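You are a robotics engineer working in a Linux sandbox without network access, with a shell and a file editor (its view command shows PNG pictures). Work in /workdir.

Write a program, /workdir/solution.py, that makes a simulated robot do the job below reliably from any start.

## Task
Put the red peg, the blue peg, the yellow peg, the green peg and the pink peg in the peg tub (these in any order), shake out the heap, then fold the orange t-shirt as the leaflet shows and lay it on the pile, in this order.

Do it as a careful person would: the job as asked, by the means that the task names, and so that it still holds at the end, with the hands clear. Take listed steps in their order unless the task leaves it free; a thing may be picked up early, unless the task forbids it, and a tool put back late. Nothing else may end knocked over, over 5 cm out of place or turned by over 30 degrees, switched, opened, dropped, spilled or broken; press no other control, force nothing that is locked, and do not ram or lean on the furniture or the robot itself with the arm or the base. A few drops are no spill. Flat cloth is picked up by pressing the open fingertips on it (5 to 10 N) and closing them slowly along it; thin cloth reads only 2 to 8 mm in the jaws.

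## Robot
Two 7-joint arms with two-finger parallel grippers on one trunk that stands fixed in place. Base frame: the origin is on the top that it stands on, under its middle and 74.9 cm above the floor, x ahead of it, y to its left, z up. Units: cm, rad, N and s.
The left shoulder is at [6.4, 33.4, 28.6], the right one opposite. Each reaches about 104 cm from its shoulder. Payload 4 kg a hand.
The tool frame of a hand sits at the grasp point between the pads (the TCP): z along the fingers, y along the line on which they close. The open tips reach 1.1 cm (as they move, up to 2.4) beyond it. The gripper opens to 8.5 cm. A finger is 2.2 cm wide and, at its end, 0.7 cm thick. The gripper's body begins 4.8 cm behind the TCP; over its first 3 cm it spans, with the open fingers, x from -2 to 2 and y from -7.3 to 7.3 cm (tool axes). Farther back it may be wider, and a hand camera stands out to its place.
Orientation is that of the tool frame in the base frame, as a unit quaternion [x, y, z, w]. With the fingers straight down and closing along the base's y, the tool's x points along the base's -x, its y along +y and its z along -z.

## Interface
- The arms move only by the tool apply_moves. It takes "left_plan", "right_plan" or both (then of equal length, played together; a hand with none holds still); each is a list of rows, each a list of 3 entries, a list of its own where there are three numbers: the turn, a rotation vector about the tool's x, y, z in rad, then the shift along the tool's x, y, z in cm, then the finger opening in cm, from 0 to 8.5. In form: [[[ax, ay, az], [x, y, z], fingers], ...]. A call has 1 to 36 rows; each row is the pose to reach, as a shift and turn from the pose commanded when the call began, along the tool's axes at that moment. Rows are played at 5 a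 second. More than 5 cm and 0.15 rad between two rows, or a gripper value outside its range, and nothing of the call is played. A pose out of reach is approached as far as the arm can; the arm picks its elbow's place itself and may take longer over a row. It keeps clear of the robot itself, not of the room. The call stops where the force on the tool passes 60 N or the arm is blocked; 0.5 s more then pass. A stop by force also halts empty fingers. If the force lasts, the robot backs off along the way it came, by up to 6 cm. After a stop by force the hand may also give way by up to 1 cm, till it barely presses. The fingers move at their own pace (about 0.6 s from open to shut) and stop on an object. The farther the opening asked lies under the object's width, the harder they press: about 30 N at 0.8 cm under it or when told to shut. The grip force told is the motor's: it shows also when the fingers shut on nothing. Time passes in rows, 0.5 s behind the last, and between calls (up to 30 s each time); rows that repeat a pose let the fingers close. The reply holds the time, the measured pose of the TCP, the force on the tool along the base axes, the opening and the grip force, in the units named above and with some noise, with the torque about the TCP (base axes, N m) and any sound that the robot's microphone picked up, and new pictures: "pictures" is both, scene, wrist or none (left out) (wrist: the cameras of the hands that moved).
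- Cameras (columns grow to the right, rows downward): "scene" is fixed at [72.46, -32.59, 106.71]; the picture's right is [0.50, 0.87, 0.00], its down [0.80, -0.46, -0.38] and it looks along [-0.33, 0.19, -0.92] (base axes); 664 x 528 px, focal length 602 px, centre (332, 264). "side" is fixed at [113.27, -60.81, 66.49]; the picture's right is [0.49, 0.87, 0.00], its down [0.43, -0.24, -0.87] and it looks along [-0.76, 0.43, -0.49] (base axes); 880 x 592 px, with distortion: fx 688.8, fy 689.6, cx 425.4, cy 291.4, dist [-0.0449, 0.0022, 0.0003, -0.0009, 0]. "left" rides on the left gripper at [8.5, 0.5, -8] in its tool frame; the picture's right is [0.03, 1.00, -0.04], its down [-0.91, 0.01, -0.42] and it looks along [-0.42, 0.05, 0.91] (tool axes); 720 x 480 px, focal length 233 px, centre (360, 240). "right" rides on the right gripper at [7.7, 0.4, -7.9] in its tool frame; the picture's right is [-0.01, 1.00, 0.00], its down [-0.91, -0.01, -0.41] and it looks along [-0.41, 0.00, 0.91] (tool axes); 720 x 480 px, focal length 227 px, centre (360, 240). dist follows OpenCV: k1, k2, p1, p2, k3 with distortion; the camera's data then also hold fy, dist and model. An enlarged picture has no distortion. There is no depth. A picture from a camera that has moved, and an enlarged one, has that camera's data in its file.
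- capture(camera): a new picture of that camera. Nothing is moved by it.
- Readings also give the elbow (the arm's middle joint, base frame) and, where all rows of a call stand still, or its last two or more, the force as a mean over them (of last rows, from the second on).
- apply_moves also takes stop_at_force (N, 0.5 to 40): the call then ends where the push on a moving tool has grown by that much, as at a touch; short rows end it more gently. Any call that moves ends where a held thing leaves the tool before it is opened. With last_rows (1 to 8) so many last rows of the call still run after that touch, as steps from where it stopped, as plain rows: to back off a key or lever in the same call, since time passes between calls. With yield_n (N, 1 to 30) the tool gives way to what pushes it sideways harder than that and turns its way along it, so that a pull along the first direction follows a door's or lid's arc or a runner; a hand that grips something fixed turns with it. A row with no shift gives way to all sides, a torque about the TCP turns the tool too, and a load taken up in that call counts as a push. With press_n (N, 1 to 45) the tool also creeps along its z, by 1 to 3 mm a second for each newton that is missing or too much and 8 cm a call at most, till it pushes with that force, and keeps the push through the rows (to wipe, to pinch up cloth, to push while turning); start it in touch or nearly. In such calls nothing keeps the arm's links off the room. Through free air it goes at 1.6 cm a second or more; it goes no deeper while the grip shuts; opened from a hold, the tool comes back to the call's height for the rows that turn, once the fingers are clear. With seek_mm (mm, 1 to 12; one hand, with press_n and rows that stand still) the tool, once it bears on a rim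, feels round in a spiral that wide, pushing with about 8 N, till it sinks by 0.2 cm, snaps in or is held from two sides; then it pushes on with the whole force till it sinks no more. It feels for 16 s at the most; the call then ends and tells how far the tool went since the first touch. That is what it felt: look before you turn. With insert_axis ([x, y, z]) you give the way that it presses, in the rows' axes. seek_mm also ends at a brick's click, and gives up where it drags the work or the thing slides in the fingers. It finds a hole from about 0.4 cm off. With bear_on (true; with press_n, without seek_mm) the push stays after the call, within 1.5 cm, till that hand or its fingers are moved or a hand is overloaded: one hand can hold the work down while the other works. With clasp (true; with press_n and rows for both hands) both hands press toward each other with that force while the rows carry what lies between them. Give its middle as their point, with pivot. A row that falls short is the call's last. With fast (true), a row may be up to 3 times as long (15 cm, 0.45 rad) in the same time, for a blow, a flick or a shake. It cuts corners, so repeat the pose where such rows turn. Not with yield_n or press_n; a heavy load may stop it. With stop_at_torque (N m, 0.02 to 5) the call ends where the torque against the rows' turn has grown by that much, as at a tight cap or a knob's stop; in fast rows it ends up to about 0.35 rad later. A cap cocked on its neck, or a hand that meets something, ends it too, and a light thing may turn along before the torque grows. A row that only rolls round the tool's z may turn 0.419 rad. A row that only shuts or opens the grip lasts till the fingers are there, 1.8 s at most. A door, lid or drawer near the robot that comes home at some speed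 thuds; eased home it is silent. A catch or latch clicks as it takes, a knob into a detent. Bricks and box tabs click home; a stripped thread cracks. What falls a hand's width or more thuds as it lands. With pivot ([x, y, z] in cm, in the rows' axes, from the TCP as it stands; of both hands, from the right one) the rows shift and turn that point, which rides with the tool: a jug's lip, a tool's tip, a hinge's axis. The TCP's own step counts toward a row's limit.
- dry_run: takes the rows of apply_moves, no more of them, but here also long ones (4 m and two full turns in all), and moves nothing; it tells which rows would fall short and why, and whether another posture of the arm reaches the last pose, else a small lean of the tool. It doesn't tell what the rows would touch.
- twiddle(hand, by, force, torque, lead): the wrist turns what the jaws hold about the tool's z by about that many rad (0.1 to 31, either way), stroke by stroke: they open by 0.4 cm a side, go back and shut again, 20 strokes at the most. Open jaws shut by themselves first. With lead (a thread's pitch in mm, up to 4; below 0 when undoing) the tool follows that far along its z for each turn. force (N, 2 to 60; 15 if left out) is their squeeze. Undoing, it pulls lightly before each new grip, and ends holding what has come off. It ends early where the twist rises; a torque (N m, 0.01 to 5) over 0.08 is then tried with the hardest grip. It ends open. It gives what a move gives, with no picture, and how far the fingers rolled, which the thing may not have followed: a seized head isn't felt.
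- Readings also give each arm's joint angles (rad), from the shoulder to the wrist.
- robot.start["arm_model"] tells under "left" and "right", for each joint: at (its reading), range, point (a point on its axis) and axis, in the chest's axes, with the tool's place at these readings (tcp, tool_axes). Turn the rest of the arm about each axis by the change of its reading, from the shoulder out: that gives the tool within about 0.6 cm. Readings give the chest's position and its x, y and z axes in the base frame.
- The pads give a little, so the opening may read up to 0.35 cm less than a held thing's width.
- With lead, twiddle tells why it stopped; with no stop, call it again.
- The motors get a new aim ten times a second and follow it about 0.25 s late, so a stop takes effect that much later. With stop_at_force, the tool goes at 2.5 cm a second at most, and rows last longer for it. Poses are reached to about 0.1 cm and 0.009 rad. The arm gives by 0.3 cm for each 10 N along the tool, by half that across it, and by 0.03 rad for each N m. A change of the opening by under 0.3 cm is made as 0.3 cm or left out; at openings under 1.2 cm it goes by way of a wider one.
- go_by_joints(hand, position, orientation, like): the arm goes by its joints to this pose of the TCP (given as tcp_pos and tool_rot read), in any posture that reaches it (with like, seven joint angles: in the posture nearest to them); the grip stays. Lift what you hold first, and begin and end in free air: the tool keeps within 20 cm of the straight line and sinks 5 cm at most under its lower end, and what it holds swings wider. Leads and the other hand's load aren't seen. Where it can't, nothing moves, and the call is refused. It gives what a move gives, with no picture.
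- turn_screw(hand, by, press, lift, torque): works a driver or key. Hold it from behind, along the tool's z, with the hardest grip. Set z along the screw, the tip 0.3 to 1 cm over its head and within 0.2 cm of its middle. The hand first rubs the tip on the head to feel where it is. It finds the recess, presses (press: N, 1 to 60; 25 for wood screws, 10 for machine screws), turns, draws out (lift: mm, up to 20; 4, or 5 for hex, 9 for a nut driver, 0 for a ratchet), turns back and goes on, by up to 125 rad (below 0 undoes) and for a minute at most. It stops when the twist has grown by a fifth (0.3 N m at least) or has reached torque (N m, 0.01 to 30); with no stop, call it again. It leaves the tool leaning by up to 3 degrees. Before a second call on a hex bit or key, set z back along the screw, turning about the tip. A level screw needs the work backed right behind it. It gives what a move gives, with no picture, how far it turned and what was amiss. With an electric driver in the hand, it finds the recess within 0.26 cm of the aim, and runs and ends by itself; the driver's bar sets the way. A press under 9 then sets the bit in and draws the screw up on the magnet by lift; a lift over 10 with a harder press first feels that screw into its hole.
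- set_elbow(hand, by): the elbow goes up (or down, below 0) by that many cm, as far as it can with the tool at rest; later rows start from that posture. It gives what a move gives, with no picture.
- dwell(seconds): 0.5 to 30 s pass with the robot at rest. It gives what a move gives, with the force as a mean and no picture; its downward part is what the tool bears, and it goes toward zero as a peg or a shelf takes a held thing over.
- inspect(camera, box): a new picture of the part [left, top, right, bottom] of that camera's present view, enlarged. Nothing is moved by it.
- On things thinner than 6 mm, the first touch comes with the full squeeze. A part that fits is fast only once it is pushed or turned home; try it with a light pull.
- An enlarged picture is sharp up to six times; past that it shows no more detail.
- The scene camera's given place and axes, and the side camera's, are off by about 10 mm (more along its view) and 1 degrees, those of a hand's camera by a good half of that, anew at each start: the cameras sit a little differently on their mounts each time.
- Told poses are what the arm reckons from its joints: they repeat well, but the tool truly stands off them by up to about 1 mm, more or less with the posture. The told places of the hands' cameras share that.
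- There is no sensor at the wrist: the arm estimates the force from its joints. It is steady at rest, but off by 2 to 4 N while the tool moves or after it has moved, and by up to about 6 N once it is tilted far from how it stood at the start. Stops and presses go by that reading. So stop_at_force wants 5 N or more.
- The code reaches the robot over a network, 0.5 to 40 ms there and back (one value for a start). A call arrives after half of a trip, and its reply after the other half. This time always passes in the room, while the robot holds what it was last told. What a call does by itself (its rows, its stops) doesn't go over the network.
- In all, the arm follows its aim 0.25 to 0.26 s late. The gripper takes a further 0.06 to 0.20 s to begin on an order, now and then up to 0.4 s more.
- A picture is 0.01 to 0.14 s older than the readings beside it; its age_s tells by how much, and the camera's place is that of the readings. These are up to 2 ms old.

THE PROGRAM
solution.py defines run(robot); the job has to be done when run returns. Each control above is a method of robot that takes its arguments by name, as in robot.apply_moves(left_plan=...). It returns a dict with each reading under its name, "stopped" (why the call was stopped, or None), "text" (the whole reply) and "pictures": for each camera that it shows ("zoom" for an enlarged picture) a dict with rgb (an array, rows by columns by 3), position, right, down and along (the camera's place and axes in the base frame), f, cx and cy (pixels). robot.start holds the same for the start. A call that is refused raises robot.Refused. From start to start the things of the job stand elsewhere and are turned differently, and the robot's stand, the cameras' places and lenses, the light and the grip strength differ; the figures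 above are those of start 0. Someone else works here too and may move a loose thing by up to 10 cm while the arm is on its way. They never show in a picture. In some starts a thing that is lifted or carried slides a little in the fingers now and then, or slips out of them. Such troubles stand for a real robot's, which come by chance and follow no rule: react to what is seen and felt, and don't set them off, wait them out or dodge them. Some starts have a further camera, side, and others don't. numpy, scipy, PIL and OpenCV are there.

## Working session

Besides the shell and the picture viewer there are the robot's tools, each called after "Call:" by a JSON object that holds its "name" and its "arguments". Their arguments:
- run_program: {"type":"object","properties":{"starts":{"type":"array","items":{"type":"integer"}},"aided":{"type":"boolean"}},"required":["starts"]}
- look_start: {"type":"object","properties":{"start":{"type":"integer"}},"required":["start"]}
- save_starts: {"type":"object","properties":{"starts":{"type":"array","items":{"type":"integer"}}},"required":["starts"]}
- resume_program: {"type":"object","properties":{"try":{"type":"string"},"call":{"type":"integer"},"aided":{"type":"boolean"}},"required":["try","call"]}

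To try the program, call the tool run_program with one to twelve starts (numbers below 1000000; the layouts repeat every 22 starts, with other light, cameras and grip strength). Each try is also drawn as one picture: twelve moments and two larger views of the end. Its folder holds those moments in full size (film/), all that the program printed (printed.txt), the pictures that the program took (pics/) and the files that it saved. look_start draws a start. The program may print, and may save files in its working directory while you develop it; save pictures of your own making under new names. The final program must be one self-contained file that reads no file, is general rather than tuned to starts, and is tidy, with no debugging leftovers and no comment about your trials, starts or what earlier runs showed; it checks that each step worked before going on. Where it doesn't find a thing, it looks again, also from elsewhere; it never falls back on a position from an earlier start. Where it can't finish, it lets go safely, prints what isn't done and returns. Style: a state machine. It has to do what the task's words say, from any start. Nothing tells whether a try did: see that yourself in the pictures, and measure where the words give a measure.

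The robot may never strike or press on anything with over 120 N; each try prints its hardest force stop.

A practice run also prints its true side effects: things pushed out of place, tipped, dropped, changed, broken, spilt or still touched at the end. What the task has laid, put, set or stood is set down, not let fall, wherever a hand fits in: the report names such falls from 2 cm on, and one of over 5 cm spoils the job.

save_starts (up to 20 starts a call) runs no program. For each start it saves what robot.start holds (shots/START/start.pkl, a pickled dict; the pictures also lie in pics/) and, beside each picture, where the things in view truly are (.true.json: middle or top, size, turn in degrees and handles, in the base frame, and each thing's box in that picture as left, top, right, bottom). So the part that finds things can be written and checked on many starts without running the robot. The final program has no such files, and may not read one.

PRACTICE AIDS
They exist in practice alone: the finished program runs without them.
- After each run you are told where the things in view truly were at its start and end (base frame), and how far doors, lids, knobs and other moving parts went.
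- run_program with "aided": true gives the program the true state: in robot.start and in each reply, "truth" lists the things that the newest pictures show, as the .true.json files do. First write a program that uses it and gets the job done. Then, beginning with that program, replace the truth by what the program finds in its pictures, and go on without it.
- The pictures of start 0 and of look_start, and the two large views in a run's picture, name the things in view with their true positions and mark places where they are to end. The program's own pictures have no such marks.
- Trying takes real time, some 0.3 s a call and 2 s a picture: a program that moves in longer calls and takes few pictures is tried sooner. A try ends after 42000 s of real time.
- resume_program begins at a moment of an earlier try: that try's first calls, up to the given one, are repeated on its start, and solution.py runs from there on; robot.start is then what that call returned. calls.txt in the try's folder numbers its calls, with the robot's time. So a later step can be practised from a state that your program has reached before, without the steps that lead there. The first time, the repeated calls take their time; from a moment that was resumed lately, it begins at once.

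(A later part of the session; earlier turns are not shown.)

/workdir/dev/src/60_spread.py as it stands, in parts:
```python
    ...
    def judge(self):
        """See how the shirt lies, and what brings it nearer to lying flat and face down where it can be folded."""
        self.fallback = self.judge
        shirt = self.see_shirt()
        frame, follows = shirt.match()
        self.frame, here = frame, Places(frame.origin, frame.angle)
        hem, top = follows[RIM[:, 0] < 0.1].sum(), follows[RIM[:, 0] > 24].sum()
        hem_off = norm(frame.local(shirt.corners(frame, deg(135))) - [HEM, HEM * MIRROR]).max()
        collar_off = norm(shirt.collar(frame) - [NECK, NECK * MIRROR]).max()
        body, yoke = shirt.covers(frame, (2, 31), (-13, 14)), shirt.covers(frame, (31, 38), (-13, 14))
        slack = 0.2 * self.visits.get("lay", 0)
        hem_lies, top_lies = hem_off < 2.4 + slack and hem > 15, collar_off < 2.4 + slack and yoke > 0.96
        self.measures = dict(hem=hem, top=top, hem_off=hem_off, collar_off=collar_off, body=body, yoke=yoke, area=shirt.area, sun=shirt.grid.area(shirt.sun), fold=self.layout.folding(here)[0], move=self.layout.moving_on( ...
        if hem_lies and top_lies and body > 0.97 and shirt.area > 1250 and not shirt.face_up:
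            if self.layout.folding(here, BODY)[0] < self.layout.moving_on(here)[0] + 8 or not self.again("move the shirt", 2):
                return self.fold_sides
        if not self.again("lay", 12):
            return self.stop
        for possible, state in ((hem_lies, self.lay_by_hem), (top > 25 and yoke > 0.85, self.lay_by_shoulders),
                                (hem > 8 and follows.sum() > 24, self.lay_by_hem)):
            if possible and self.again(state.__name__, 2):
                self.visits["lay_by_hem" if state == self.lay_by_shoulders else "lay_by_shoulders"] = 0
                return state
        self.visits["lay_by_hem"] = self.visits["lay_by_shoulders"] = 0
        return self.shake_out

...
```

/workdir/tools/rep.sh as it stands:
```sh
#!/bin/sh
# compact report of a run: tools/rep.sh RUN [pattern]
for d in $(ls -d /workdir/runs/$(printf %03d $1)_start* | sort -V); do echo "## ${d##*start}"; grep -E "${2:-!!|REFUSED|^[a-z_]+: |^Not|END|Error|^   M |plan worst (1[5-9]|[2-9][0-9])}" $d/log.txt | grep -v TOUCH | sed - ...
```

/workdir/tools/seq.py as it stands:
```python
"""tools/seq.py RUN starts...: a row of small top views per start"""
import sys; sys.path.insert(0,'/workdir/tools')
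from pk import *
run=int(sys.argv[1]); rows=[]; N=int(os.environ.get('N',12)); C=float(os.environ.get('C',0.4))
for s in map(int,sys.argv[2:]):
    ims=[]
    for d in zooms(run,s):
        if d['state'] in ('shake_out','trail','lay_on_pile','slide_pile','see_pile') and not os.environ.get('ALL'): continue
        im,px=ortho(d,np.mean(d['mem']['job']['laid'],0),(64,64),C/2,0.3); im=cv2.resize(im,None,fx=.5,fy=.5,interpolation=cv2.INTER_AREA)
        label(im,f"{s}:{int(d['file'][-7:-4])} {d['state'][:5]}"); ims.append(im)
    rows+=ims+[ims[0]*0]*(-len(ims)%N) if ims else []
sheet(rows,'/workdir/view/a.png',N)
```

Call:
{"name": "run_program", "arguments": {"starts": [0,2,3,4,5,7,9,11,12,13,15,18], "aided": true}}

```text
start 0: the program ran to its end; ended at 865 s after 436 calls; force stops 0; side effects: none; picture: runs/028_start0/film.png
truly, at the start (base frame, cm): red peg middle [23.7, -23.7, 0.6], turned 100.0 degrees; peg tub inside top [27.8, -11.7, 0.4], turned 6.0 degrees; blue peg middle [15.6, -24.2, -0.3], turned -77.0 degrees; yellow peg middle [34.5, -22.8, 0.6], turned 97.0 degrees; green peg middle [16.5, -35.7, -0.3], turned 150.0 degrees; pink peg middle [33.1, -36.8, 0.6], turned 125.0 degrees; orange t-shirt middle [62.1, -2.2, 2.3], its own corners (two of the hem, then the upper outer ends) [[66.6, -8.8, -0.7], [62.1, -3.0, -0.7], [68.0, 7.1, -0.8], [58.3, -10.8, -0.8]], the middle of its top edge [59.8, 6.2, -0.4], 21% lying open; peg tub middle [27.8, -11.7, 1.8], turned 6.0 degrees; folding leaflet middle [51.6, 24.7, 12.4], turned 7.0 degrees; peg board middle [28.9, -21.6, -0.4], turned 6.0 degrees
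truly, at the end (base frame, cm): red peg middle [32.3, -11.3, 1.0], turned 84.0 degrees; peg tub inside top [27.8, -11.7, 0.4], turned 6.0 degrees; blue peg middle [27.5, -11.8, 1.0], turned -76.0 degrees; yellow peg middle [23.6, -12.2, 1.0], turned 104.0 degrees; green peg middle [25.3, -12.0, 1.2], turned -84.0 degrees; pink peg middle [29.5, -11.6, 1.0], turned 97.0 degrees; orange t-shirt middle [49.7, -15.6, 0.6], its own corners (two of the hem, then the upper outer ends) [[43.0, -11.6, 2.0], [44.3, -19.6, 0.7], [42.0, -23.7, 2.0], [49.6, -10.0, 0.5]], the middle of its top edge [38.1, -14.3, -0.7], 29% lying open; folded cream t-shirt middle [95.5, -13.9, 3.1], turned 32.0 degrees; folded blue t-shirt middle [96.3, -13.3, 1.0], turned 27.0 degrees; pile board middle [95.6, -15.5, -0.4], turned 29.0 degrees; folding leaflet middle [51.6, 24.7, 12.4], turned 7.0 degrees

start 2: the program ran to its end; ended at 1159 s after 594 calls; force stops 0; side effects: wa pile board was pushed out of place; picture: runs/028_start2/film.png
truly, at the start (base frame, cm): red peg middle [21.2, -16.1, 1.2], turned 96.0 degrees; peg tub inside top [26.3, -4.5, 1.0], turned 2.0 degrees; blue peg middle [26.6, -15.7, 1.2], turned 90.0 degrees; yellow peg middle [12.3, -22.4, 0.3], turned -63.0 degrees; green peg middle [23.3, -25.8, 1.2], turned 86.0 degrees; pink peg middle [29.2, -30.4, 1.2], turned -139.0 degrees; orange t-shirt middle [53.8, 4.0, 2.9], its own corners (two of the hem, then the upper outer ends) [[56.1, -3.6, -0.2], [53.6, 3.3, -0.2], [62.3, 11.1, -0.2], [47.6, -3.1, -0.2]], the middle of its top edge [54.1, 12.7, 0.2], 21% lying open; folding leaflet middle [42.3, 27.5, 13.0], turned 6.0 degrees; peg tub middle [26.3, -4.5, 2.4], turned 2.0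 degrees
truly, at the end (base frame, cm): red peg middle [22.7, -4.6, 1.6], turned 91.0 degrees; peg tub inside top [26.1, -4.5, 1.0], turned 1.0 degrees; blue peg middle [29.4, -4.5, 1.6], turned 92.0 degrees; yellow peg middle [27.6, -4.5, 1.6], turned -88.0 degrees; green peg middle [25.8, -4.5, 1.6], turned 92.0 degrees; pink peg middle [24.3, -4.3, 2.8], turned -90.0 degrees; orange t-shirt middle [80.0, -17.4, 6.0], its own corners (two of the hem, then the upper outer ends) [[79.5, -4.5, 0.2], [87.6, -22.3, 5.1], [83.3, -26.7, 4.8], [83.1, -10.1, 5.5]], the middle of its top edge [92.9, -15.2, 4.9], 32% lying open; folding leaflet middle [41.8, 29.6, 13.0], turned 8.0 degrees; folded cream t-shirt middle [81.3, -16.2, 3.7], turned -67.0 degrees; folded blue t-shirt middle [81.6, -16.6, 1.6], turned -70.0 degrees; pile board middle [81.4, -17.1, 0.2], turned -63.0 degrees

start 3: the program ran to its end; ended at 879 s after 456 calls; force stops 0; side effects: none; picture: runs/028_start3/film.png
truly, at the start (base frame, cm): red peg middle [23.1, -24.8, 0.9], turned 99.0 degrees; peg tub inside top [27.5, -12.9, 0.7], turned 5.0 degrees; blue peg middle [15.6, -30.9, 0.0], turned 156.0 degrees; yellow peg middle [33.9, -24.1, 0.9], turned 96.0 degrees; green peg middle [25.8, -34.3, 0.9], turned 89.0 degrees; pink peg middle [18.1, -38.7, 0.2], turned 62.0 degrees; orange t-shirt middle [59.0, -1.0, 2.6], its own corners (two of the hem, then the upper outer ends) [[59.5, -8.9, -0.4], [58.6, -1.7, -0.4], [68.8, 4.0, -0.5], [51.3, -6.5, -0.5]], the middle of its top edge [61.2, 7.4, -0.1], 21% lying open; folding leaflet middle [59.0, 23.3, 12.7], turned 0.0 degrees; peg tub middle [27.5, -12.9, 2.1], turned 5.0 degrees
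truly, at the end (base frame, cm): red peg middle [28.8, -12.8, 1.3], turned 87.0 degrees; peg tub inside top [25.3, -12.7, 0.7], turned -1.0 degrees; blue peg middle [25.2, -13.1, 1.3], turned 94.0 degrees; yellow peg middle [21.8, -12.4, 1.3], turned 91.0 degrees; green peg middle [26.9, -12.7, 1.3], turned 90.0 degrees; pink peg middle [23.6, -13.2, 1.5], turned 94.0 degrees; orange t-shirt middle [91.2, -15.6, 5.7], its own corners (two of the hem, then the upper outer ends) [[91.0, -6.3, 6.0], [99.5, -16.0, 4.7], [100.8, -18.0, 5.4], [87.8, -5.5, 5.7]], the middle of its top edge [99.3, -5.8, 4.6], 31% lying open; folded cream t-shirt middle [93.5, -13.6, 3.4], turned 17.0 degrees; folded blue t-shirt middle [93.7, -13.3, 1.3], turned 14.0 degrees; folding leaflet middle [59.0, 23.3, 12.7], turned 0.0 degrees; pile board middle [94.1, -13.8, -0.1], turned 18.0 degrees

start 4: the program ran to its end; ended at 400 s after 209 calls; force stops 0; side effects: wa pile board was pushed out of place; picture: runs/028_start4/film.png
truly, at the start (base frame, cm): red peg middle [17.7, -20.1, 1.2], turned 91.0 degrees; peg tub inside top [23.7, -8.9, 1.0], turned -3.0 degrees; blue peg middle [23.1, -20.1, 1.2], turned 85.0 degrees; yellow peg middle [28.5, -21.0, 1.2], turned 88.0 degrees; green peg middle [10.7, -18.5, 0.3], turned 103.0 degrees; pink peg middle [27.5, -34.4, 1.2], turned -128.0 degrees; orange t-shirt middle [63.2, -1.9, 2.9], its own corners (two of the hem, then the upper outer ends) [[63.6, -9.8, -0.2], [62.9, -2.6, -0.2], [73.1, 2.9, -0.2], [55.5, -7.3, -0.2]], the middle of its top edge [65.6, 6.4, 0.2], 21% lying open; peg tub middle [23.7, -8.9, 2.4], turned -3.0 degrees; folding leaflet middle [65.9, 23.3, 12.9], turned 3.0 degrees
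truly, at the end (base frame, cm): red peg middle [27.4, -8.8, 1.6], turned 89.0 degrees; peg tub inside top [23.7, -9.0, 1.0], turned -3.0 degrees; blue peg middle [21.8, -8.5, 1.6], turned 86.0 degrees; yellow peg middle [20.0, -8.5, 1.6], turned 91.0 degrees; green peg middle [23.8, -9.0, 1.6], turned 87.0 degrees; pink peg middle [25.4, -9.3, 1.6], turned -92.0 degrees; orange t-shirt middle [42.8, -17.0, 2.9], its own corners (two of the hem, then the upper outer ends) [[37.9, -12.9, 0.1], [46.7, -19.6, 1.6], [47.7, -19.0, 0.5], [40.4, -14.6, 0.8]], the middle of its top edge [45.6, -16.8, 0.7], 18% lying open; peg tub middle [23.7, -9.0, 2.4], turned -3.0 degrees; peg board middle [23.2, -18.9, 0.1], turned -3.0 degrees; folding leaflet middle [65.9, 23.3, 12.9], turned 3.0 degrees

start 5: the program ran to its end; ended at 755 s after 400 calls; force stops 0; side effects: green peg was let fall 2 cm into its place; picture: runs/028_start5/film.png
truly, at the start (base frame, cm): red peg middle [22.6, -22.3, 1.4], turned 101.0 degrees; peg tub inside top [26.7, -10.3, 1.2], turned 7.0 degrees; blue peg middle [15.4, -22.2, 0.5], turned 114.0 degrees; yellow peg middle [33.4, -21.4, 1.4], turned 98.0 degrees; green peg middle [20.4, -36.3, 1.2], turned -26.0 degrees; pink peg middle [32.4, -30.8, 1.4], turned 104.0 degrees; orange t-shirt middle [56.9, 0.5, 3.0], its own corners (two of the hem, then the upper outer ends) [[58.6, -7.3, 0.0], [56.6, -0.3, 0.0], [65.8, 6.9, 0.0], [50.1, -6.2, 0.0]], the middle of its top edge [57.7, 9.1, 0.4], 21% lying open; peg tub middle [26.7, -10.3, 2.6], turned 7.0 degrees; peg board middle [27.8, -20.2, 0.3], turned 7.0 degrees
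truly, at the end (base frame, cm): red peg middle [30.2, -10.3, 1.8], turned 95.0 degrees; peg tub inside top [26.7, -10.3, 1.2], turned 6.0 degrees; blue peg middle [26.7, -10.6, 1.8], turned 97.0 degrees; yellow peg middle [32.0, -9.8, 1.9], turned 101.0 degrees; green peg middle [28.3, -10.3, 1.9], turned -89.0 degrees; pink peg middle [23.7, -10.5, 1.9], turned 98.0 degrees; orange t-shirt middle [46.2, -9.0, 2.9], its own corners (two of the hem, then the upper outer ends) [[42.7, -9.4, 0.2], [48.2, -10.1, 1.1], [51.3, -11.3, -0.1], [41.1, -7.5, 0.8]], the middle of its top edge [47.5, -9.0, 1.4], 18% lying open; folded cream t-shirt middle [92.9, -5.5, 3.9], turned -17.0 degrees; folded blue t-shirt middle [93.2, -5.8, 1.8], turned -22.0 degrees; pile board middle [93.3, -5.3, 0.3], turned -22.0 degrees; folding leaflet middle [61.1, 25.6, 13.1], turned 1.0 degrees

start 7: the program ran to its end; ended at 405 s after 215 calls; force stops 0; side effects: wa pile board was pushed out of place; picture: runs/028_start7/film.png
truly, at the start (base frame, cm): red peg middle [26.6, -38.3, 1.4], turned -149.0 degrees; peg tub inside top [26.9, -13.6, 1.2], turned 0.0 degrees; blue peg middle [26.9, -24.8, 1.4], turned 88.0 degrees; yellow peg middle [33.2, -39.1, 1.4], turned -34.0 degrees; green peg middle [16.3, -39.7, 0.7], turned -42.0 degrees; pink peg middle [13.8, -21.7, 0.5], turned 66.0 degrees; orange t-shirt middle [59.7, -5.2, 3.1], its own corners (two of the hem, then the upper outer ends) [[61.4, -12.9, 0.0], [59.4, -5.9, 0.0], [68.6, 1.3, 0.0], [53.0, -11.9, 0.0]], the middle of its top edge [60.5, 3.5, 0.4], 20% lying open; peg tub middle [26.9, -13.6, 2.6], turned 0.0 degrees; folding leaflet middle [62.5, 20.6, 13.2], turned 3.0 degrees
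truly, at the end (base frame, cm): red peg middle [26.6, -13.7, 1.8], turned -89.0 degrees; peg tub inside top [26.9, -13.6, 1.2], turned 0.0 degrees; blue peg middle [30.3, -13.7, 1.8], turned 89.0 degrees; yellow peg middle [28.7, -14.0, 1.8], turned -91.0 degrees; green peg middle [25.1, -13.5, 2.0], turned 89.0 degrees; pink peg middle [23.4, -13.6, 1.8], turned -89.0 degrees; orange t-shirt middle [63.4, -31.5, 6.2], its own corners (two of the hem, then the upper outer ends) [[70.2, -22.8, 5.5], [70.2, -37.6, 5.3], [72.2, -38.4, 5.3], [66.4, -21.4, 6.1]], the middle of its top edge [76.3, -29.3, 5.1], 33% lying open; folded cream t-shirt middle [65.4, -30.8, 3.9], turned -80.0 degrees; folded blue t-shirt middle [64.2, -28.7, 1.8], turned -86.0 degrees; pile board middle [63.2, -28.4, 0.3], turned -78.0 degrees; folding leaflet middle [62.5, 20.6, 13.2], turned 3.0 degrees

start 9: the program ran to its end; ended at 485 s after 249 calls; force stops 0; side effects: wa pile board was pushed out of place; picture: runs/028_start9/film.png
truly, at the start (base frame, cm): red peg middle [18.4, -21.3, 0.9], turned 95.0 degrees; peg tub inside top [23.5, -9.7, 0.7], turned 1.0 degrees; blue peg middle [23.8, -20.9, 0.9], turned 89.0 degrees; yellow peg middle [8.2, -12.1, 0.0], turned -116.0 degrees; green peg middle [9.9, -23.0, 0.0], turned 136.0 degrees; pink peg middle [27.4, -30.6, 0.9], turned 98.0 degrees; orange t-shirt middle [54.4, 3.8, 2.6], its own corners (two of the hem, then the upper outer ends) [[56.3, -3.9, -0.4], [54.1, 3.1, -0.4], [63.2, 10.5, -0.5], [47.8, -3.0, -0.5]], the middle of its top edge [55.1, 12.5, -0.1], 20% lying open; peg tub middle [23.5, -9.7, 2.1], turned 1.0 degrees; folding leaflet middle [47.9, 28.4, 12.7], turned 2.0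 degrees; peg board middle [23.8, -19.7, -0.1], turned 1.0 degrees
truly, at the end (base frame, cm): red peg middle [20.1, -9.8, 1.3], turned 91.0 degrees; peg tub inside top [23.5, -9.7, 0.7], turned 1.0 degrees; blue peg middle [26.9, -10.0, 1.3], turned 89.0 degrees; yellow peg middle [23.6, -9.5, 1.3], turned -87.0 degrees; green peg middle [25.2, -9.3, 1.3], turned 93.0 degrees; pink peg middle [22.2, -9.9, 1.5], turned 90.0 degrees; orange t-shirt middle [53.3, -19.9, 2.6], its own corners (two of the hem, then the upper outer ends) [[48.6, -14.3, -0.4], [54.7, -25.0, -0.4], [56.9, -21.2, 0.7], [51.9, -15.8, 0.3]], the middle of its top edge [59.2, -21.1, -0.2], 18% lying open; folding leaflet middle [47.9, 28.4, 12.7], turned 2.0 degrees; peg tub middle [23.5, -9.7, 2.1], turned 1.0 degrees; peg board middle [23.8, -19.7, -0.1], turned 1.0 degrees

start 11: the program ran to its end; ended at 496 s after 285 calls; force stops 0; side effects: wa pile board was pushed out of place; picture: runs/028_start11/film.png
truly, at the start (base frame, cm): red peg middle [13.2, -18.8, 0.5], turned 103.0 degrees; peg tub inside top [24.8, -9.1, 1.2], turned 3.0 degrees; blue peg middle [25.3, -20.2, 1.4], turned 91.0 degrees; yellow peg middle [30.7, -20.6, 1.4], turned 94.0 degrees; green peg middle [22.2, -30.4, 1.4], turned 87.0 degrees; pink peg middle [30.3, -33.7, 1.4], turned -150.0 degrees; orange t-shirt middle [61.8, 0.4, 3.0], its own corners (two of the hem, then the upper outer ends) [[62.8, -7.5, 0.0], [61.5, -0.3, 0.0], [71.3, 6.0, 0.0], [54.5, -5.6, 0.0]], the middle of its top edge [63.5, 8.9, 0.4], 21% lying open; folding leaflet middle [58.7, 27.9, 13.1], turned -3.0 degrees; peg tub middle [24.8, -9.1, 2.6], turned 3.0 degrees; peg board middle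 [25.2, -19.0, 0.3], turned 3.0 degrees
truly, at the end (base frame, cm): red peg middle [24.6, -9.1, 1.8], turned 95.0 degrees; peg tub inside top [24.8, -9.1, 1.2], turned 3.0 degrees; blue peg middle [28.4, -9.2, 1.8], turned 88.0 degrees; yellow peg middle [21.4, -9.3, 1.8], turned 91.0 degrees; green peg middle [26.5, -9.1, 1.8], turned 93.0 degrees; pink peg middle [23.0, -9.2, 3.0], turned -88.0 degrees; orange t-shirt middle [44.6, -7.5, 1.2], its own corners (two of the hem, then the upper outer ends) [[34.1, -4.3, 0.7], [34.9, -11.1, 0.5], [42.9, -11.4, 1.6], [43.3, 1.3, 1.2]], the middle of its top edge [34.4, -8.5, 0.0], 27% lying open; folded cream t-shirt middle [98.9, -17.0, 3.9], turned 44.0 degrees; folding leaflet middle [58.7, 27.9, 13.1], turned -3.0 degrees; folded blue t-shirt middle [99.7, -17.1, 1.8], turned 40.0 degrees; pile board middle [99.3, -17.2, 0.3], turned 43.0 degrees

start 12: the program ran to its end; ended at 796 s after 394 calls; force stops 0; side effects: wa pile board was pushed out of place; picture: runs/028_start12/film.png
truly, at the start (base frame, cm): red peg middle [22.8, -24.0, 1.3], turned 99.0 degrees; peg tub inside top [27.3, -12.1, 1.1], turned 5.0 degrees; blue peg middle [14.2, -20.4, 0.4], turned -75.0 degrees; yellow peg middle [33.6, -23.4, 1.3], turned 96.0 degrees; green peg middle [16.3, -33.8, 0.4], turned -85.0 degrees; pink peg middle [33.8, -37.1, 1.3], turned 52.0 degrees; orange t-shirt middle [58.2, -2.5, 2.9], its own corners (two of the hem, then the upper outer ends) [[56.5, -10.3, -0.1], [57.7, -3.1, -0.1], [69.1, -0.5, -0.1], [49.3, -5.7, -0.1]], the middle of its top edge [62.7, 4.9, 0.3], 20% lying open; folding leaflet middle [56.2, 25.0, 13.0], turned 1.0 degrees; peg tub middle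 [27.3, -12.1, 2.5], turned 5.0 degrees; peg board middle [28.1, -22.1, 0.2], turned 5.0 degrees
truly, at the end (base frame, cm): red peg middle [24.9, -11.7, 1.7], turned 99.0 degrees; peg tub inside top [21.5, -12.0, 1.1], turned 3.0 degrees; blue peg middle [21.8, -12.1, 1.7], turned -88.0 degrees; yellow peg middle [18.2, -12.2, 1.7], turned 95.0 degrees; green peg middle [23.4, -12.3, 1.7], turned -81.0 degrees; pink peg middle [20.0, -12.0, 1.7], turned 90.0 degrees; orange t-shirt middle [93.4, -20.6, 5.9], its own corners (two of the hem, then the upper outer ends) [[85.8, -13.3, 5.4], [101.1, -13.4, 0.3], [101.0, -14.6, 5.1], [89.5, -21.1, 7.1]], the middle of its top edge [90.1, -8.3, 5.0], 31% lying open; folding leaflet middle [56.2, 25.0, 13.0], turned 1.0 degrees

start 13: the program ran to its end; ended at 522 s after 300 calls; force stops 0; side effects: none; picture: runs/028_start13/film.png
truly, at the start (base frame, cm): red peg middle [19.2, -19.5, 1.4], turned 93.0 degrees; peg tub inside top [24.8, -8.1, 1.2], turned -1.0 degrees; blue peg middle [24.6, -19.3, 1.4], turned 87.0 degrees; yellow peg middle [30.0, -20.0, 1.4], turned 90.0 degrees; green peg middle [10.7, -22.5, 0.5], turned -122.0 degrees; pink peg middle [26.4, -32.7, 1.4], turned 157.0 degrees; orange t-shirt middle [53.9, -0.2, 3.1], its own corners (two of the hem, then the upper outer ends) [[55.0, -8.0, 0.0], [53.6, -0.9, 0.0], [63.3, 5.6, 0.0], [46.6, -6.2, 0.0]], the middle of its top edge [55.4, 8.4, 0.4], 21% lying open; folding leaflet middle [51.3, 25.2, 13.2], turned 2.0 degrees; peg board middle [24.6, -18.1, 0.4], turned -1.0 degrees; peg tub middle [24.8, -8.1, 2.6], turned -1.0 degrees
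truly, at the end (base frame, cm): red peg middle [21.3, -8.0, 1.8], turned 89.0 degrees; peg tub inside top [24.8, -8.1, 1.2], turned -1.0 degrees; blue peg middle [28.4, -8.2, 1.8], turned 91.0 degrees; yellow peg middle [23.1, -8.0, 3.0], turned 90.0 degrees; green peg middle [24.0, -8.0, 1.8], turned -91.0 degrees; pink peg middle [25.8, -7.9, 2.0], turned 93.0 degrees; orange t-shirt middle [55.6, -22.6, 1.5], its own corners (two of the hem, then the upper outer ends) [[51.0, -29.6, 4.7], [64.5, -26.5, 3.7], [57.6, -24.4, 0.8], [49.6, -28.3, 0.3]], the middle of its top edge [60.1, -32.0, 0.1], 24% lying open; folding leaflet middle [51.3, 25.2, 13.2], turned 2.0 degrees

start 15: the program ran to its end; ended at 797 s after 422 calls; force stops 0; side effects: wa pile board was pushed out of place; picture: runs/028_start15/film.png
truly, at the start (base frame, cm): red peg middle [19.2, -37.5, 0.1], turned -40.0 degrees; peg tub inside top [28.3, -10.6, 0.8], turned 5.0 degrees; blue peg middle [29.3, -21.8, 1.0], turned 93.0 degrees; yellow peg middle [34.7, -21.9, 1.0], turned 96.0 degrees; green peg middle [17.1, -28.4, 0.1], turned 114.0 degrees; pink peg middle [33.6, -36.8, 0.8], turned -141.0 degrees; orange t-shirt middle [65.0, 1.7, 2.6], its own corners (two of the hem, then the upper outer ends) [[65.5, -6.2, -0.4], [64.7, 1.0, -0.4], [74.8, 6.7, -0.4], [57.4, -3.9, -0.4]], the middle of its top edge [67.2, 10.1, 0.0], 20% lying open; peg tub middle [28.3, -10.6, 2.2], turned 5.0 degrees; folding leaflet middle [52.4, 27.0, 12.7], turned 11.0 degrees; peg board middle [29.2, -20.6, -0.1], turned 5.0 degrees
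truly, at the end (base frame, cm): red peg middle [24.7, -11.4, 1.4], turned -79.0 degrees; peg tub inside top [26.3, -10.4, 0.8], turned 15.0 degrees; blue peg middle [30.0, -9.5, 1.4], turned 104.0 degrees; yellow peg middle [22.7, -11.2, 1.4], turned 102.0 degrees; green peg middle [26.4, -11.1, 1.4], turned 105.0 degrees; pink peg middle [28.3, -9.9, 1.4], turned -73.0 degrees; orange t-shirt middle [75.0, -26.6, 0.8], its own corners (two of the hem, then the upper outer ends) [[66.4, -19.9, 1.0], [65.8, -26.9, 0.4], [67.9, -34.1, 1.6], [77.1, -18.0, 1.2]], the middle of its top edge [64.0, -22.9, -0.2], 28% lying open; folding leaflet middle [52.4, 27.3, 12.7], turned 11.0 degrees; folded cream t-shirt middle [105.3, -13.8, 3.5], turned 14.0 degrees; folded blue t-shirt middle [105.6, -13.5, 1.4], turned 11.0 degrees; pile board middle [105.8, -13.8, -0.1], turned 12.0 degrees

start 18: the program ran to its end; ended at 1019 s after 528 calls; force stops 0; side effects: none; picture: runs/028_start18/film.png
truly, at the start (base frame, cm): red peg middle [15.6, -35.0, -0.1], turned -84.0 degrees; peg tub inside top [24.6, -10.0, 0.6], turned 5.0 degrees; blue peg middle [25.7, -21.1, 0.8], turned 93.0 degrees; yellow peg middle [31.1, -21.2, 0.8], turned 96.0 degrees; green peg middle [12.2, -11.9, -0.1], turned -64.0 degrees; pink peg middle [29.8, -33.6, 0.8], turned -19.0 degrees; orange t-shirt middle [57.8, 0.1, 2.5], its own corners (two of the hem, then the upper outer ends) [[61.3, -7.1, -0.5], [57.8, -0.7, -0.5], [65.1, 8.4, -0.6], [52.8, -7.9, -0.6]], the middle of its top edge [56.7, 8.7, -0.2], 21% lying open; folding leaflet middle [49.3, 25.9, 12.6], turned 0.0 degrees; peg board middle [25.5, -20.0, -0.2], turned 5.0 degrees; peg tub middle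 [24.6, -10.0, 2.0], turned 5.0 degrees
truly, at the end (base frame, cm): red peg middle [22.8, -10.3, 1.2], turned -79.0 degrees; peg tub inside top [24.6, -10.0, 0.6], turned 5.0 degrees; blue peg middle [28.4, -9.8, 1.2], turned 93.0 degrees; yellow peg middle [24.7, -10.1, 1.2], turned 96.0 degrees; green peg middle [21.2, -10.4, 1.2], turned -83.0 degrees; pink peg middle [27.0, -9.7, 1.4], turned -83.0 degrees; orange t-shirt middle [83.5, -12.2, 5.6], its own corners (two of the hem, then the upper outer ends) [[76.4, -8.8, 4.9], [89.1, -0.7, 3.2], [83.8, -8.9, 5.2], [71.6, -11.2, 6.3]], the middle of its top edge [79.3, -1.0, 4.5], 30% lying open; folding leaflet middle [49.3, 25.9, 12.6], turned 0.0 degrees
```

```bash
cd /workdir; W=150 tools/rep.sh 28 '!!|REFUSED|^[a-z_]+: |^Not|END|Error|STYLE' | uniq -c | sed 's/^ *1 //' | head -230
```

```text
## 0
STYLE cant
c325 apply_m5 L[83,-26.9,8] h75 l[47,-18] o3.23 F[-0,1,2] sw1 R[97.3,-26.1,7.4] h-0 l[45,37] o3.23 F[2,0,1] sw8 !! left hand out of reach: row 5 (row 
take_back: a move fell short
recover: a move fell short
AttributeError: 'NoneType' object has no attribute 'at'
END t=865.4 real=4998 cpu=60
## 2
STYLE across
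lay_on_pile: a move fell short
c416 apply_m3 L[36.3,-7.7,48.4] h30 l[3,-28] o0.0 F[0,1,2] sw1 R[66.1,-12.4,48.4] h60 l[34,12] o0.43 F[-0,0,-2] sw2 !! stopped in row 3 (left hand): t
lay_by_shoulders: what was held left the fingers
c472 apply_m5 L[68.4,-26.9,2.1] h-135 l[28,-6] o3.96 F[-1,1,2] sw1 R[40.5,-27.2,1.8] h-90 l[-7,32] o4.0 F[-1,1,1] sw3 !! left hand out of reach: row 5
      2 lay_on_pile: the fingers closed on nothing
AttributeError: 'NoneType' object has no attribute 'at'
END t=1158.6 real=6706 cpu=87
## 3
STYLE sweep
c354 apply_m7 L[73.6,-37.8,1.6] h-165 l[34,-34] o3.95 F[0,1,3] sw1 R[43.8,-38.9,0.3] h-105 l[0,0] o4.0 F[1,0,-0] sw1 !! left hand out of reach: row 6 
lay_by_shoulders: a move fell short
AttributeError: 'NoneType' object has no attribute 'at'
END t=879.0 real=5097 cpu=56
## 4
STYLE across
AttributeError: 'NoneType' object has no attribute 'at'
END t=400.4 real=2003 cpu=28
## 5
STYLE cant
AttributeError: 'NoneType' object has no attribute 'at'
END t=754.9 real=4465 cpu=53
## 7
STYLE sweep
c141 apply_m7 L[69.1,-41.6,1.9] h-15 l[32,-36] o4.03 F[0,2,-2] sw1 R[40.1,-42.3,0.8] h-15 l[-0,-0] o4.03 F[-0,2,-0] sw1 !! left hand out of reach: row
fetch_pile: the arms can't get there
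AttributeError: 'NoneType' object has no attribute 'at'
END t=405.2 real=2184 cpu=30
## 9
STYLE across
fetch_pile: the arms can't get there
AttributeError: 'NoneType' object has no attribute 'at'
END t=485.1 real=2745 cpu=38
## 11
STYLE cant
      7 fetch_pile: the pile is not to be seen
return_pile: the arms can't get there
AttributeError: 'NoneType' object has no attribute 'at'
END t=495.5 real=1919 cpu=33
## 12
STYLE sweep
Not done: put the pile back in its place
END t=795.7 real=4403 cpu=51
## 13
STYLE across
      7 fetch_pile: the pile is not to be seen
Not done: fold the t-shirt; lay it neatly on the pile
END t=521.6 real=2171 cpu=34
## 15
STYLE cant
c129 apply_m14 L[50.1,-15.3,11.9] h-15 l[7,-8] o3.6 F[1,0,-2] sw13 R[76.3,-25,11.6] h-15 l[12,1] o3.64 F[1,1,-1] sw7 !! left hand out of reach: row 12
c138 apply_m5 L[77.1,-16.7,2.2] h-105 l[28,-2] o4.0 F[3,1,-1] sw1 R[51.3,-31.9,1.9] h-90 l[-17,31] o4.05 F[-1,1,1] sw10 !! left hand out of reach: row
lay_on_pile: the fingers closed on nothing
      4 take_back: the fingers closed on nothing
c407 apply_m29 L[85.7,-3.9,-0] h45 l[40,-30] o0.0 F[1,-1,-0] sw5 R[90.8,-17.4,-0.2] h74 l[21,17] o0.0 F[-4,1,1] sw1 !! right hand out of reach: row 29
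c413 apply_m17 L[90.4,-5.7,-0.4] h48 l[33,-14] o0.0 F[2,-1,-0] sw1 R[89.8,-20.7,-0.1] h77 l[25,20] o0.0 F[-0,3,-0] sw0 !! left hand out of reach: row 
AttributeError: 'NoneType' object has no attribute 'at'
END t=797.2 real=3930 cpu=50
## 18
STYLE sweep
c178 apply_m14 L[42.2,7.1,11.7] h-164 l[19,-4] o3.83 F[1,-1,-1] sw1 R[54.8,10,6.1] h5 l[-0,-0] o3.77 F[-0,-1,-1] sw4 !! left hand out of reach: row 13
fold_hem: a move fell short
c510 apply_m7 L[77.1,-22.6,5.9] h-176 l[50,3] o4.52 F[2,0,-3] sw1 R[88.1,-15.8,5.7] h34 l[26,18] o4.52 F[-1,2,2] sw2 !! left hand out of reach: row 6 
lay_on_pile: a move fell short
Not done: fold the t-shirt; lay it neatly on the pile
END t=1019.1 real=5779 cpu=64
```

```bash
cd /workdir && grep -B22 AttributeError runs/028_start4/log.txt | grep -v '~~\|\^^' | cut -c1-200 | tail -16; W=170 tools/rep.sh 28 '^   M |STYLE' | sed 's/collar_off/col/; s/hem_off/hoff/; s/length/L/; s/width/W/; s/ move=[0-9.]*//' | awk '/^##/{n=0} {n++; if(n<=11) print}'
```

```text
    job.run()
  File "solution.py", line 1437, in run
    state = state()
  File "solution.py", line 2054, in g
    out = f(self, *a, **k)
  File "solution.py", line 1994, in return_pile
    self.mover.slide(self.home)
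  File "solution.py", line 1392, in slide
    arms.travel({hand: above[hand][0] for hand in HANDS}, 16.0, {hand: beside[hand] + onward[hand] for hand in HANDS})
  File "solution.py", line 483, in travel
    in_turn = self.route({first: ahead + ahead[-1:] * len(behind), OTHER[first]: [None] * len(ahead) + behind}, then or {})
  File "solution.py", line 385, in route
    poses, worst, _ = self.plan({hand: path + then.get(hand, path[-1:] * more) for hand, path in ways.items()})
  File "solution.py", line 2066, in _lplan
    if from_here and out[1] > 5: print(f"   plan worst {out[1]:.1f} {time.process_time()-t:.2f}s", {h: [_r(w.at, 0) for w in ws] for h, ws in ways.items()} if out[1] > 15 else "")
AttributeError: 'NoneType' object has no attribute 'at'
## 0
STYLE cant
M c132 judge hem=1.5e-60 top=40.8 hoff=33.9 col=2.97 body=0.323 yoke=1 area=780 sun=0 fold=71.3 at [82.0, 11.0] 236 open 0.52
M c144 judge hem=9.63 top=9.73 hoff=9.84 col=13.4 body=0.59 yoke=0.233 area=732 sun=0 fold=35.5 at [49.0, 8.0] 242 open 0.5
M c158 judge hem=6.79e-45 top=42.9 hoff=15 col=3.27 body=0.568 yoke=1 area=942 sun=0 fold=71.9 at [60.0, -42.0] 91 open 0.62
M c172 judge hem=23.6 top=37.4 hoff=1.88 col=2.15 body=1 yoke=0.979 area=1335 sun=0 fold=35 at [46.0, 5.0] 295 open 0.89
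M c186 judge hem=26.7 top=39.9 hoff=0.866 col=1.36 body=1 yoke=1 area=1352 sun=0 fold=7.19 at [45.0, 9.0] 290 open 0.9
M c206 fold_hem L=43.8 W=20 out=0.676 off=-0.207 w3=18.4 w20=20.1 w35=20.6 at [46.0, 9.0] 289 open 0.55
M c215 check_packet L=23 W=21.2 out=0.52 fill=0.928 at [56.0, -20.0] 287 open 0.3
M c253 judge hem=1.28 top=42.6 hoff=32.3 col=3.35 body=0.562 yoke=1 area=913 sun=3.94 fold=67.3 at [87.0, -14.0] 170 open 0.62
M c265 judge hem=28 top=11.3 hoff=0.931 col=10.9 body=1 yoke=0.259 area=1076 sun=0 fold=6.6 at [48.0, 5.0] 286 open 0.73
## 2
STYLE across
M c133 judge hem=2.69 top=41.6 hoff=25.4 col=1.08 body=0.667 yoke=1 area=1062 sun=24.8 fold=167 at [75.0, -21.0] 124 open 0.72
M c145 judge hem=21.3 top=27.8 hoff=6.44 col=1.9 body=0.971 yoke=1 area=1213 sun=0 fold=37.1 at [49.0, -24.0] 78 open 0.8
M c157 judge hem=24.9 top=31.3 hoff=1.06 col=1.61 body=1 yoke=1 area=1328 sun=0 fold=8.6 at [53.0, -24.0] 86 open 0.88
M c175 fold_hem L=41.6 W=18.1 out=1.7 off=-0.18 w3=13.1 w20=18.8 w35=16.6 at [53.0, -24.0] 85 open 0.48
M c184 check_packet L=22.4 W=18.5 out=2 fill=0.929 at [56.0, 9.0] 84 open 0.26
M c222 judge hem=1.61e-06 top=43.2 hoff=32.5 col=2.95 body=0.414 yoke=1 area=808 sun=0 fold=153 at [78.0, -23.0] 120 open 0.55
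M c259 judge hem=24.4 top=22 hoff=3.33 col=5.4 body=0.839 yoke=0.677 area=1048 sun=0 fold=120 at [51.0, -19.0] 53 open 0.7
M c271 judge hem=24.5 top=30 hoff=3.41 col=2.13 body=0.954 yoke=0.979 area=1189 sun=0 fold=36.6 at [50.0, -25.0] 79 open 0.79
M c285 judge hem=26.9 top=20.1 hoff=0.656 col=1.64 body=1 yoke=0.995 area=1238 sun=0 fold=37 at [48.0, -24.0] 77 open 0.82
## 3
STYLE sweep
M c134 judge hem=23 top=26.2 hoff=1.42 col=10.8 body=0.752 yoke=0.434 area=894 sun=0 fold=52.2 at [69.0, -34.0] 97 open 0.61
M c149 judge hem=25.7 top=36.1 hoff=2 col=2.44 body=1 yoke=1 area=1338 sun=0 fold=9.44 at [53.0, -33.0] 87 open 0.88
M c167 fold_hem L=43.5 W=18.1 out=1.22 off=-0.197 w3=18.3 w20=18.2 w35=18.5 at [53.0, -33.0] 88 open 0.5
M c176 check_packet L=23.5 W=20.5 out=1.04 fill=0.905 at [52.0, -1.0] 97 open 0.29
M c217 judge hem=27.2 top=10.4 hoff=0.901 col=11.7 body=0.995 yoke=0 area=1032 sun=0 fold=57.1 at [47.0, -27.0] 47 open 0.7
M c233 judge hem=29.6 top=50.5 hoff=0.857 col=0.596 body=1 yoke=1 area=1385 sun=53 fold=9.2 at [56.0, -34.0] 92 open 0.91
M c249 judge hem=25.8 top=23 hoff=1.73 col=4.08 body=1 yoke=1 area=1268 sun=0 fold=10.8 at [75.0, -11.0] 188 open 0.83
M c265 judge hem=27.9 top=42.9 hoff=0.783 col=1.63 body=1 yoke=1 area=1413 sun=0 fold=7.02 at [79.0, -10.0] 189 open 0.93
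M c283 fold_hem L=43.1 W=19.7 out=0.918 off=-0.259 w3=17 w20=19.8 w35=20.8 at [79.0, -10.0] 188 open 0.54
## 4
STYLE across
M c138 judge hem=3.84e-06 top=40.7 hoff=32 col=1.65 body=0.451 yoke=1 area=845 sun=0.0312 fold=94 at [78.0, -32.0] 132 open 0.59
M c150 judge hem=25.7 top=28.6 hoff=1.41 col=1.88 body=1 yoke=1 area=1255 sun=0.141 fold=6.09 at [73.0, -6.0] 199 open 0.86
M c169 fold_hem L=40.7 W=18 out=2.07 off=0.25 w3=14.3 w20=18.4 w35=15.6 at [73.0, -7.0] 198 open 0.48
M c178 check_packet L=20.9 W=19.5 out=1.5 fill=0.938 at [44.0, -17.0] 197 open 0.27
M c200 check_pile L=24.6 W=21.4 dv=1.38 du=0.217 turn=-0.536 edges=2.35 out=1.22 fill=0.913 at [44.0, -17.0] 197 open 0.37
M c209 check_packet L=19.8 W=14.1 out=1.27 fill=0.926 at [42.0, -17.0] 161 open 0.18
## 5
STYLE cant
M c134 judge hem=4.34e-09 top=44 hoff=32 col=2.72 body=0.489 yoke=1 area=889 sun=0.469 fold=88.3 at [86.0, -10.0] 179 open 0.6
M c150 judge hem=18.2 top=35.6 hoff=3.7 col=2.8 body=0.992 yoke=0.995 area=1303 sun=20.4 fold=8.96 at [75.0, -11.0] 174 open 0.88
M c166 judge hem=25.4 top=14.5 hoff=2.21 col=6.68 body=1 yoke=0.688 area=1200 sun=0 fold=7.36 at [49.0, 2.0] 283 open 0.79
M c183 judge hem=25.9 top=42.6 hoff=0.911 col=1.2 body=1 yoke=1 area=1330 sun=0 fold=6.96 at [79.0, -10.0] 177 open 0.88
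M c204 fold_hem L=42.8 W=18.8 out=0.714 off=-0.257 w3=15.6 w20=19.4 w35=19.6 at [79.0, -10.0] 178 open 0.5
M c213 check_packet L=22.1 W=20 out=0.428 fill=0.943 at [49.0, -9.0] 177 open 0.28
M c238 check_pile L=22.7 W=19 dv=0.394 du=-2.05 turn=0.847 edges=2.29 out=1.98 fill=0.936 at [49.0, -9.0] 177 open 0.3
M c247 check_packet L=19.5 W=12.9 out=1.95 fill=0.919 at [44.0, -11.0] 185 open 0.15
M c284 judge hem=0.953 top=41.7 hoff=33.7 col=2.75 body=0.602 yoke=1 area=966 sun=0 fold=37.4 at [69.0, 8.0] 253 open 0.65
## 7
STYLE sweep
M c132 judge hem=0.1 top=41.7 hoff=33 col=2.91 body=0.567 yoke=1 area=941 sun=3.02 fold=123 at [85.0, -25.0] 160 open 0.64
M c147 judge hem=28.2 top=17.1 hoff=0.856 col=6.95 body=1 yoke=0.862 area=1225 sun=0 fold=9.96 at [54.0, -4.0] 275 open 0.82
M c161 judge hem=24.7 top=37.4 hoff=0.748 col=1.79 body=1 yoke=1 area=1319 sun=0 fold=12.1 at [59.0, -34.0] 102 open 0.88
M c179 fold_hem L=43.1 W=18 out=0.535 off=0.463 w3=17.2 w20=18.7 w35=17.2 at [59.0, -34.0] 104 open 0.51
M c189 check_packet L=23.3 W=18.7 out=0.827 fill=0.928 at [51.0, -4.0] 108 open 0.28
M c200 check_packet L=23.1 W=18.9 out=0.749 fill=0.933 at [51.0, -4.0] 108 open 0.28
M c215 check_pile L=24.3 W=20.3 dv=-0.421 du=-0.188 turn=-2.44 edges=1.54 out=0.447 fill=0.949 at [51.0, -4.0] 108 open 0.33
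## 9
STYLE across
M c130 judge hem=1.18 top=30.7 hoff=31.2 col=3.3 body=0.536 yoke=0.952 area=818 sun=51 fold=90.9 at [72.0, 10.0] 247 open 0.57
M c143 judge hem=28.1 top=1.59 hoff=1.42 col=13.1 body=0.958 yoke=0.0688 area=964 sun=6.17 fold=16.8 at [44.0, 2.0] 302 open 0.66
M c155 judge hem=0.00123 top=34.3 hoff=6.12 col=1.39 body=0.89 yoke=1 area=1104 sun=57.7 fold=35.5 at [55.0, -31.0] 95 open 0.75
M c167 judge hem=24 top=7.32 hoff=4.2 col=7.63 body=0.994 yoke=0.556 area=1058 sun=0 fold=4.32 at [47.0, 7.0] 286 open 0.71
M c179 judge hem=27.6 top=42.9 hoff=2.62 col=1.26 body=1 yoke=1 area=1327 sun=0 fold=4.76 at [43.0, 10.0] 289 open 0.89
M c197 fold_hem L=42.1 W=15.9 out=2.14 off=0.077 w3=18.7 w20=16.8 w35=12.6 at [43.0, 10.0] 288 open 0.44
M c206 check_packet L=21.3 W=18.5 out=0.416 fill=0.923 at [54.0, -21.0] 285 open 0.25
M c218 check_packet L=21.4 W=18.5 out=0.504 fill=0.926 at [54.0, -20.0] 285 open 0.25
M c240 check_pile L=23.8 W=19.8 dv=1.03 du=0.862 turn=15 edges=4.06 out=1.46 fill=0.918 at [54.0, -21.0] 285 open 0.32
## 11
STYLE cant
M c130 judge hem=0.527 top=46.7 hoff=33.3 col=3.11 body=0.577 yoke=1 area=941 sun=0 fold=37.5 at [67.0, 10.0] 254 open 0.64
M c143 judge hem=27.9 top=39.2 hoff=0.937 col=2.84 body=1 yoke=0.989 area=1355 sun=0 fold=7.57 at [73.0, -4.0] 184 open 0.9
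M c155 judge hem=27.7 top=34 hoff=0.903 col=1.87 body=1 yoke=1 area=1369 sun=0 fold=5.98 at [75.0, -7.0] 180 open 0.91
M c174 fold_hem L=44.2 W=19.4 out=0.574 off=-0.562 w3=17.2 w20=19.3 w35=20.4 at [75.0, -7.0] 183 open 0.53
M c183 check_packet L=21.5 W=19.8 out=0.369 fill=0.947 at [44.0, -7.0] 181 open 0.27
M c201 check_packet L=21.5 W=19.8 out=0.3 fill=0.945 at [44.0, -7.0] 181 open 0.27
M c213 check_packet L=21.5 W=19.9 out=0.309 fill=0.944 at [44.0, -7.0] 181 open 0.27
M c225 check_packet L=21.5 W=19.9 out=0.316 fill=0.942 at [44.0, -7.0] 181 open 0.27
M c237 check_packet L=21.5 W=19.9 out=0.287 fill=0.942 at [44.0, -7.0] 181 open 0.27
## 12
STYLE sweep
M c130 judge hem=16.9 top=6.94 hoff=6.69 col=11.8 body=0.732 yoke=0.365 area=804 sun=31.9 fold=156 at [51.0, -1.0] 318 open 0.55
M c146 judge hem=25.2 top=30.6 hoff=1.36 col=2.49 body=1 yoke=1 area=1320 sun=0 fold=38.4 at [64.0, 9.0] 259 open 0.88
M c162 judge hem=28.7 top=32.2 hoff=0.649 col=1.9 body=1 yoke=1 area=1335 sun=0 fold=7.79 at [77.0, -10.0] 178 open 0.88
M c180 fold_hem L=43.5 W=18.2 out=0.734 off=0.412 w3=17.2 w20=18.7 w35=17.8 at [77.0, -10.0] 175 open 0.51
M c189 check_packet L=21.3 W=19.3 out=0.281 fill=0.951 at [45.0, -8.0] 176 open 0.27
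M c212 check_pile L=21.9 W=19 dv=-2.07 du=0.0181 turn=-0.31 edges=2.61 out=0.688 fill=0.948 at [45.0, -8.0] 176 open 0.28
M c221 check_packet L=15.8 W=16 out=1.53 fill=0.882 at [43.0, -9.0] 201 open 0.15
M c288 judge hem=3.82 top=49.8 hoff=28.1 col=3.31 body=0.656 yoke=1 area=1052 sun=0.219 fold=87.1 at [81.0, -2.0] 220 open 0.71
M c300 judge hem=20.2 top=36.5 hoff=1.52 col=3.9 body=1 yoke=0.989 area=1297 sun=0 fold=13.9 at [75.0, -10.0] 185 open 0.86
## 13
STYLE across
M c136 judge hem=7.69e-19 top=50.8 hoff=30.7 col=2.95 body=0.484 yoke=1 area=902 sun=41.4 fold=64 at [88.0, -12.0] 184 open 0.61
M c149 judge hem=26.4 top=11.3 hoff=2.21 col=7.21 body=1 yoke=0.587 area=1106 sun=0 fold=16.3 at [48.0, 3.0] 290 open 0.73
M c166 judge hem=24.3 top=41.7 hoff=2.42 col=2.63 body=1 yoke=1 area=1360 sun=0 fold=4.25 at [46.0, 7.0] 287 open 0.91
M c184 fold_hem L=42.4 W=16.5 out=1.7 off=0.0757 w3=19.3 w20=16.7 w35=13.4 at [46.0, 7.0] 288 open 0.46
M c194 check_packet L=20.9 W=18.1 out=0.638 fill=0.913 at [56.0, -23.0] 292 open 0.23
M c214 check_packet L=21.1 W=17.9 out=1.16 fill=0.913 at [56.0, -23.0] 294 open 0.24
M c226 check_packet L=20.9 W=17.8 out=1.17 fill=0.924 at [56.0, -23.0] 294 open 0.24
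M c238 check_packet L=20.9 W=17.8 out=1.19 fill=0.928 at [56.0, -23.0] 294 open 0.24
M c250 check_packet L=20.8 W=17.8 out=1.2 fill=0.929 at [56.0, -23.0] 294 open 0.24
## 15
STYLE cant
M c128 judge hem=0.000216 top=43.7 hoff=32.4 col=2.61 body=0.464 yoke=1 area=830 sun=26.4 fold=38.7 at [74.0, 13.0] 252 open 0.57
M c142 judge hem=22.8 top=20.1 hoff=1.9 col=6.57 body=1 yoke=0.974 area=1211 sun=0 fold=35.7 at [47.0, 6.0] 305 open 0.81
M c154 judge hem=28.6 top=44.1 hoff=1.3 col=0.945 body=1 yoke=1 area=1383 sun=0 fold=34 at [45.0, 11.0] 300 open 0.92
M c166 judge hem=27 top=47.1 hoff=0.551 col=0.565 body=1 yoke=1 area=1351 sun=0 fold=19.9 at [44.0, 10.0] 302 open 0.89
M c185 fold_hem L=43.5 W=19.6 out=0.436 off=-0.399 w3=19.3 w20=20 w35=18.8 at [44.0, 10.0] 301 open 0.55
M c194 check_packet L=23 W=20.3 out=0.604 fill=0.928 at [59.0, -16.0] 299 open 0.3
M c231 judge hem=7.98 top=5.05 hoff=8.31 col=15.4 body=0.692 yoke=0.169 area=764 sun=0 fold=43 at [65.0, -28.0] 123 open 0.52
M c269 judge hem=5.64e-08 top=52.3 hoff=29.3 col=3.5 body=0.519 yoke=1 area=914 sun=0 fold=38.3 at [75.0, 13.0] 244 open 0.62
M c281 judge hem=27.6 top=47 hoff=1.12 col=2.08 body=1 yoke=1 area=1415 sun=0 fold=7.06 at [57.0, 4.0] 273 open 0.94
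## 18
STYLE sweep
M c130 judge hem=24.8 top=11.8 hoff=1.22 col=16.5 body=0.686 yoke=0.201 area=795 sun=0 fold=152 at [48.0, -4.0] 334 open 0.54
M c146 judge hem=24.4 top=40.3 hoff=0.638 col=3.3 body=1 yoke=1 area=1350 sun=0 fold=8.61 at [45.0, 8.0] 284 open 0.9
M c158 judge hem=29.8 top=28.1 hoff=0.83 col=1.72 body=1 yoke=1 area=1321 sun=0 fold=6.63 at [47.0, 9.0] 278 open 0.87
M c177 fold_hem L=43.7 W=17.4 out=1.5 off=0.501 w3=16.2 w20=17.2 w35=16.9 at [48.0, 9.0] 277 open 0.49
M c184 judge hem=8.58 top=6.07 hoff=15 col=5.33 body=0.563 yoke=0.556 area=719 sun=0 fold=36.9 at [46.0, -33.0] 96 open 0.49
M c222 judge hem=2.37 top=13 hoff=26.7 col=1.32 body=0.4 yoke=0.582 area=570 sun=0 fold=195 at [65.0, 10.0] 275 open 0.39
M c259 judge hem=23.3 top=1.93 hoff=3.36 col=10.7 body=0.774 yoke=0.328 area=832 sun=0 fold=113 at [63.0, -30.0] 93 open 0.56
M c271 judge hem=29.1 top=1.61 hoff=0.932 col=5.26 body=0.989 yoke=0.683 area=1022 sun=1.22 fold=6.56 at [47.0, 10.0] 278 open 0.69
M c283 judge hem=25.7 top=0.428 hoff=2.08 col=6.32 body=0.976 yoke=0.635 area=1010 sun=3.41 fold=8 at [46.0, 8.0] 280 open 0.68
```

```bash
cd /workdir && N=12 python3 tools/seq.py 28 0 2 3 4 5 7
```

```text
/workdir/view/a.png (1760, 1920, 3)
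```

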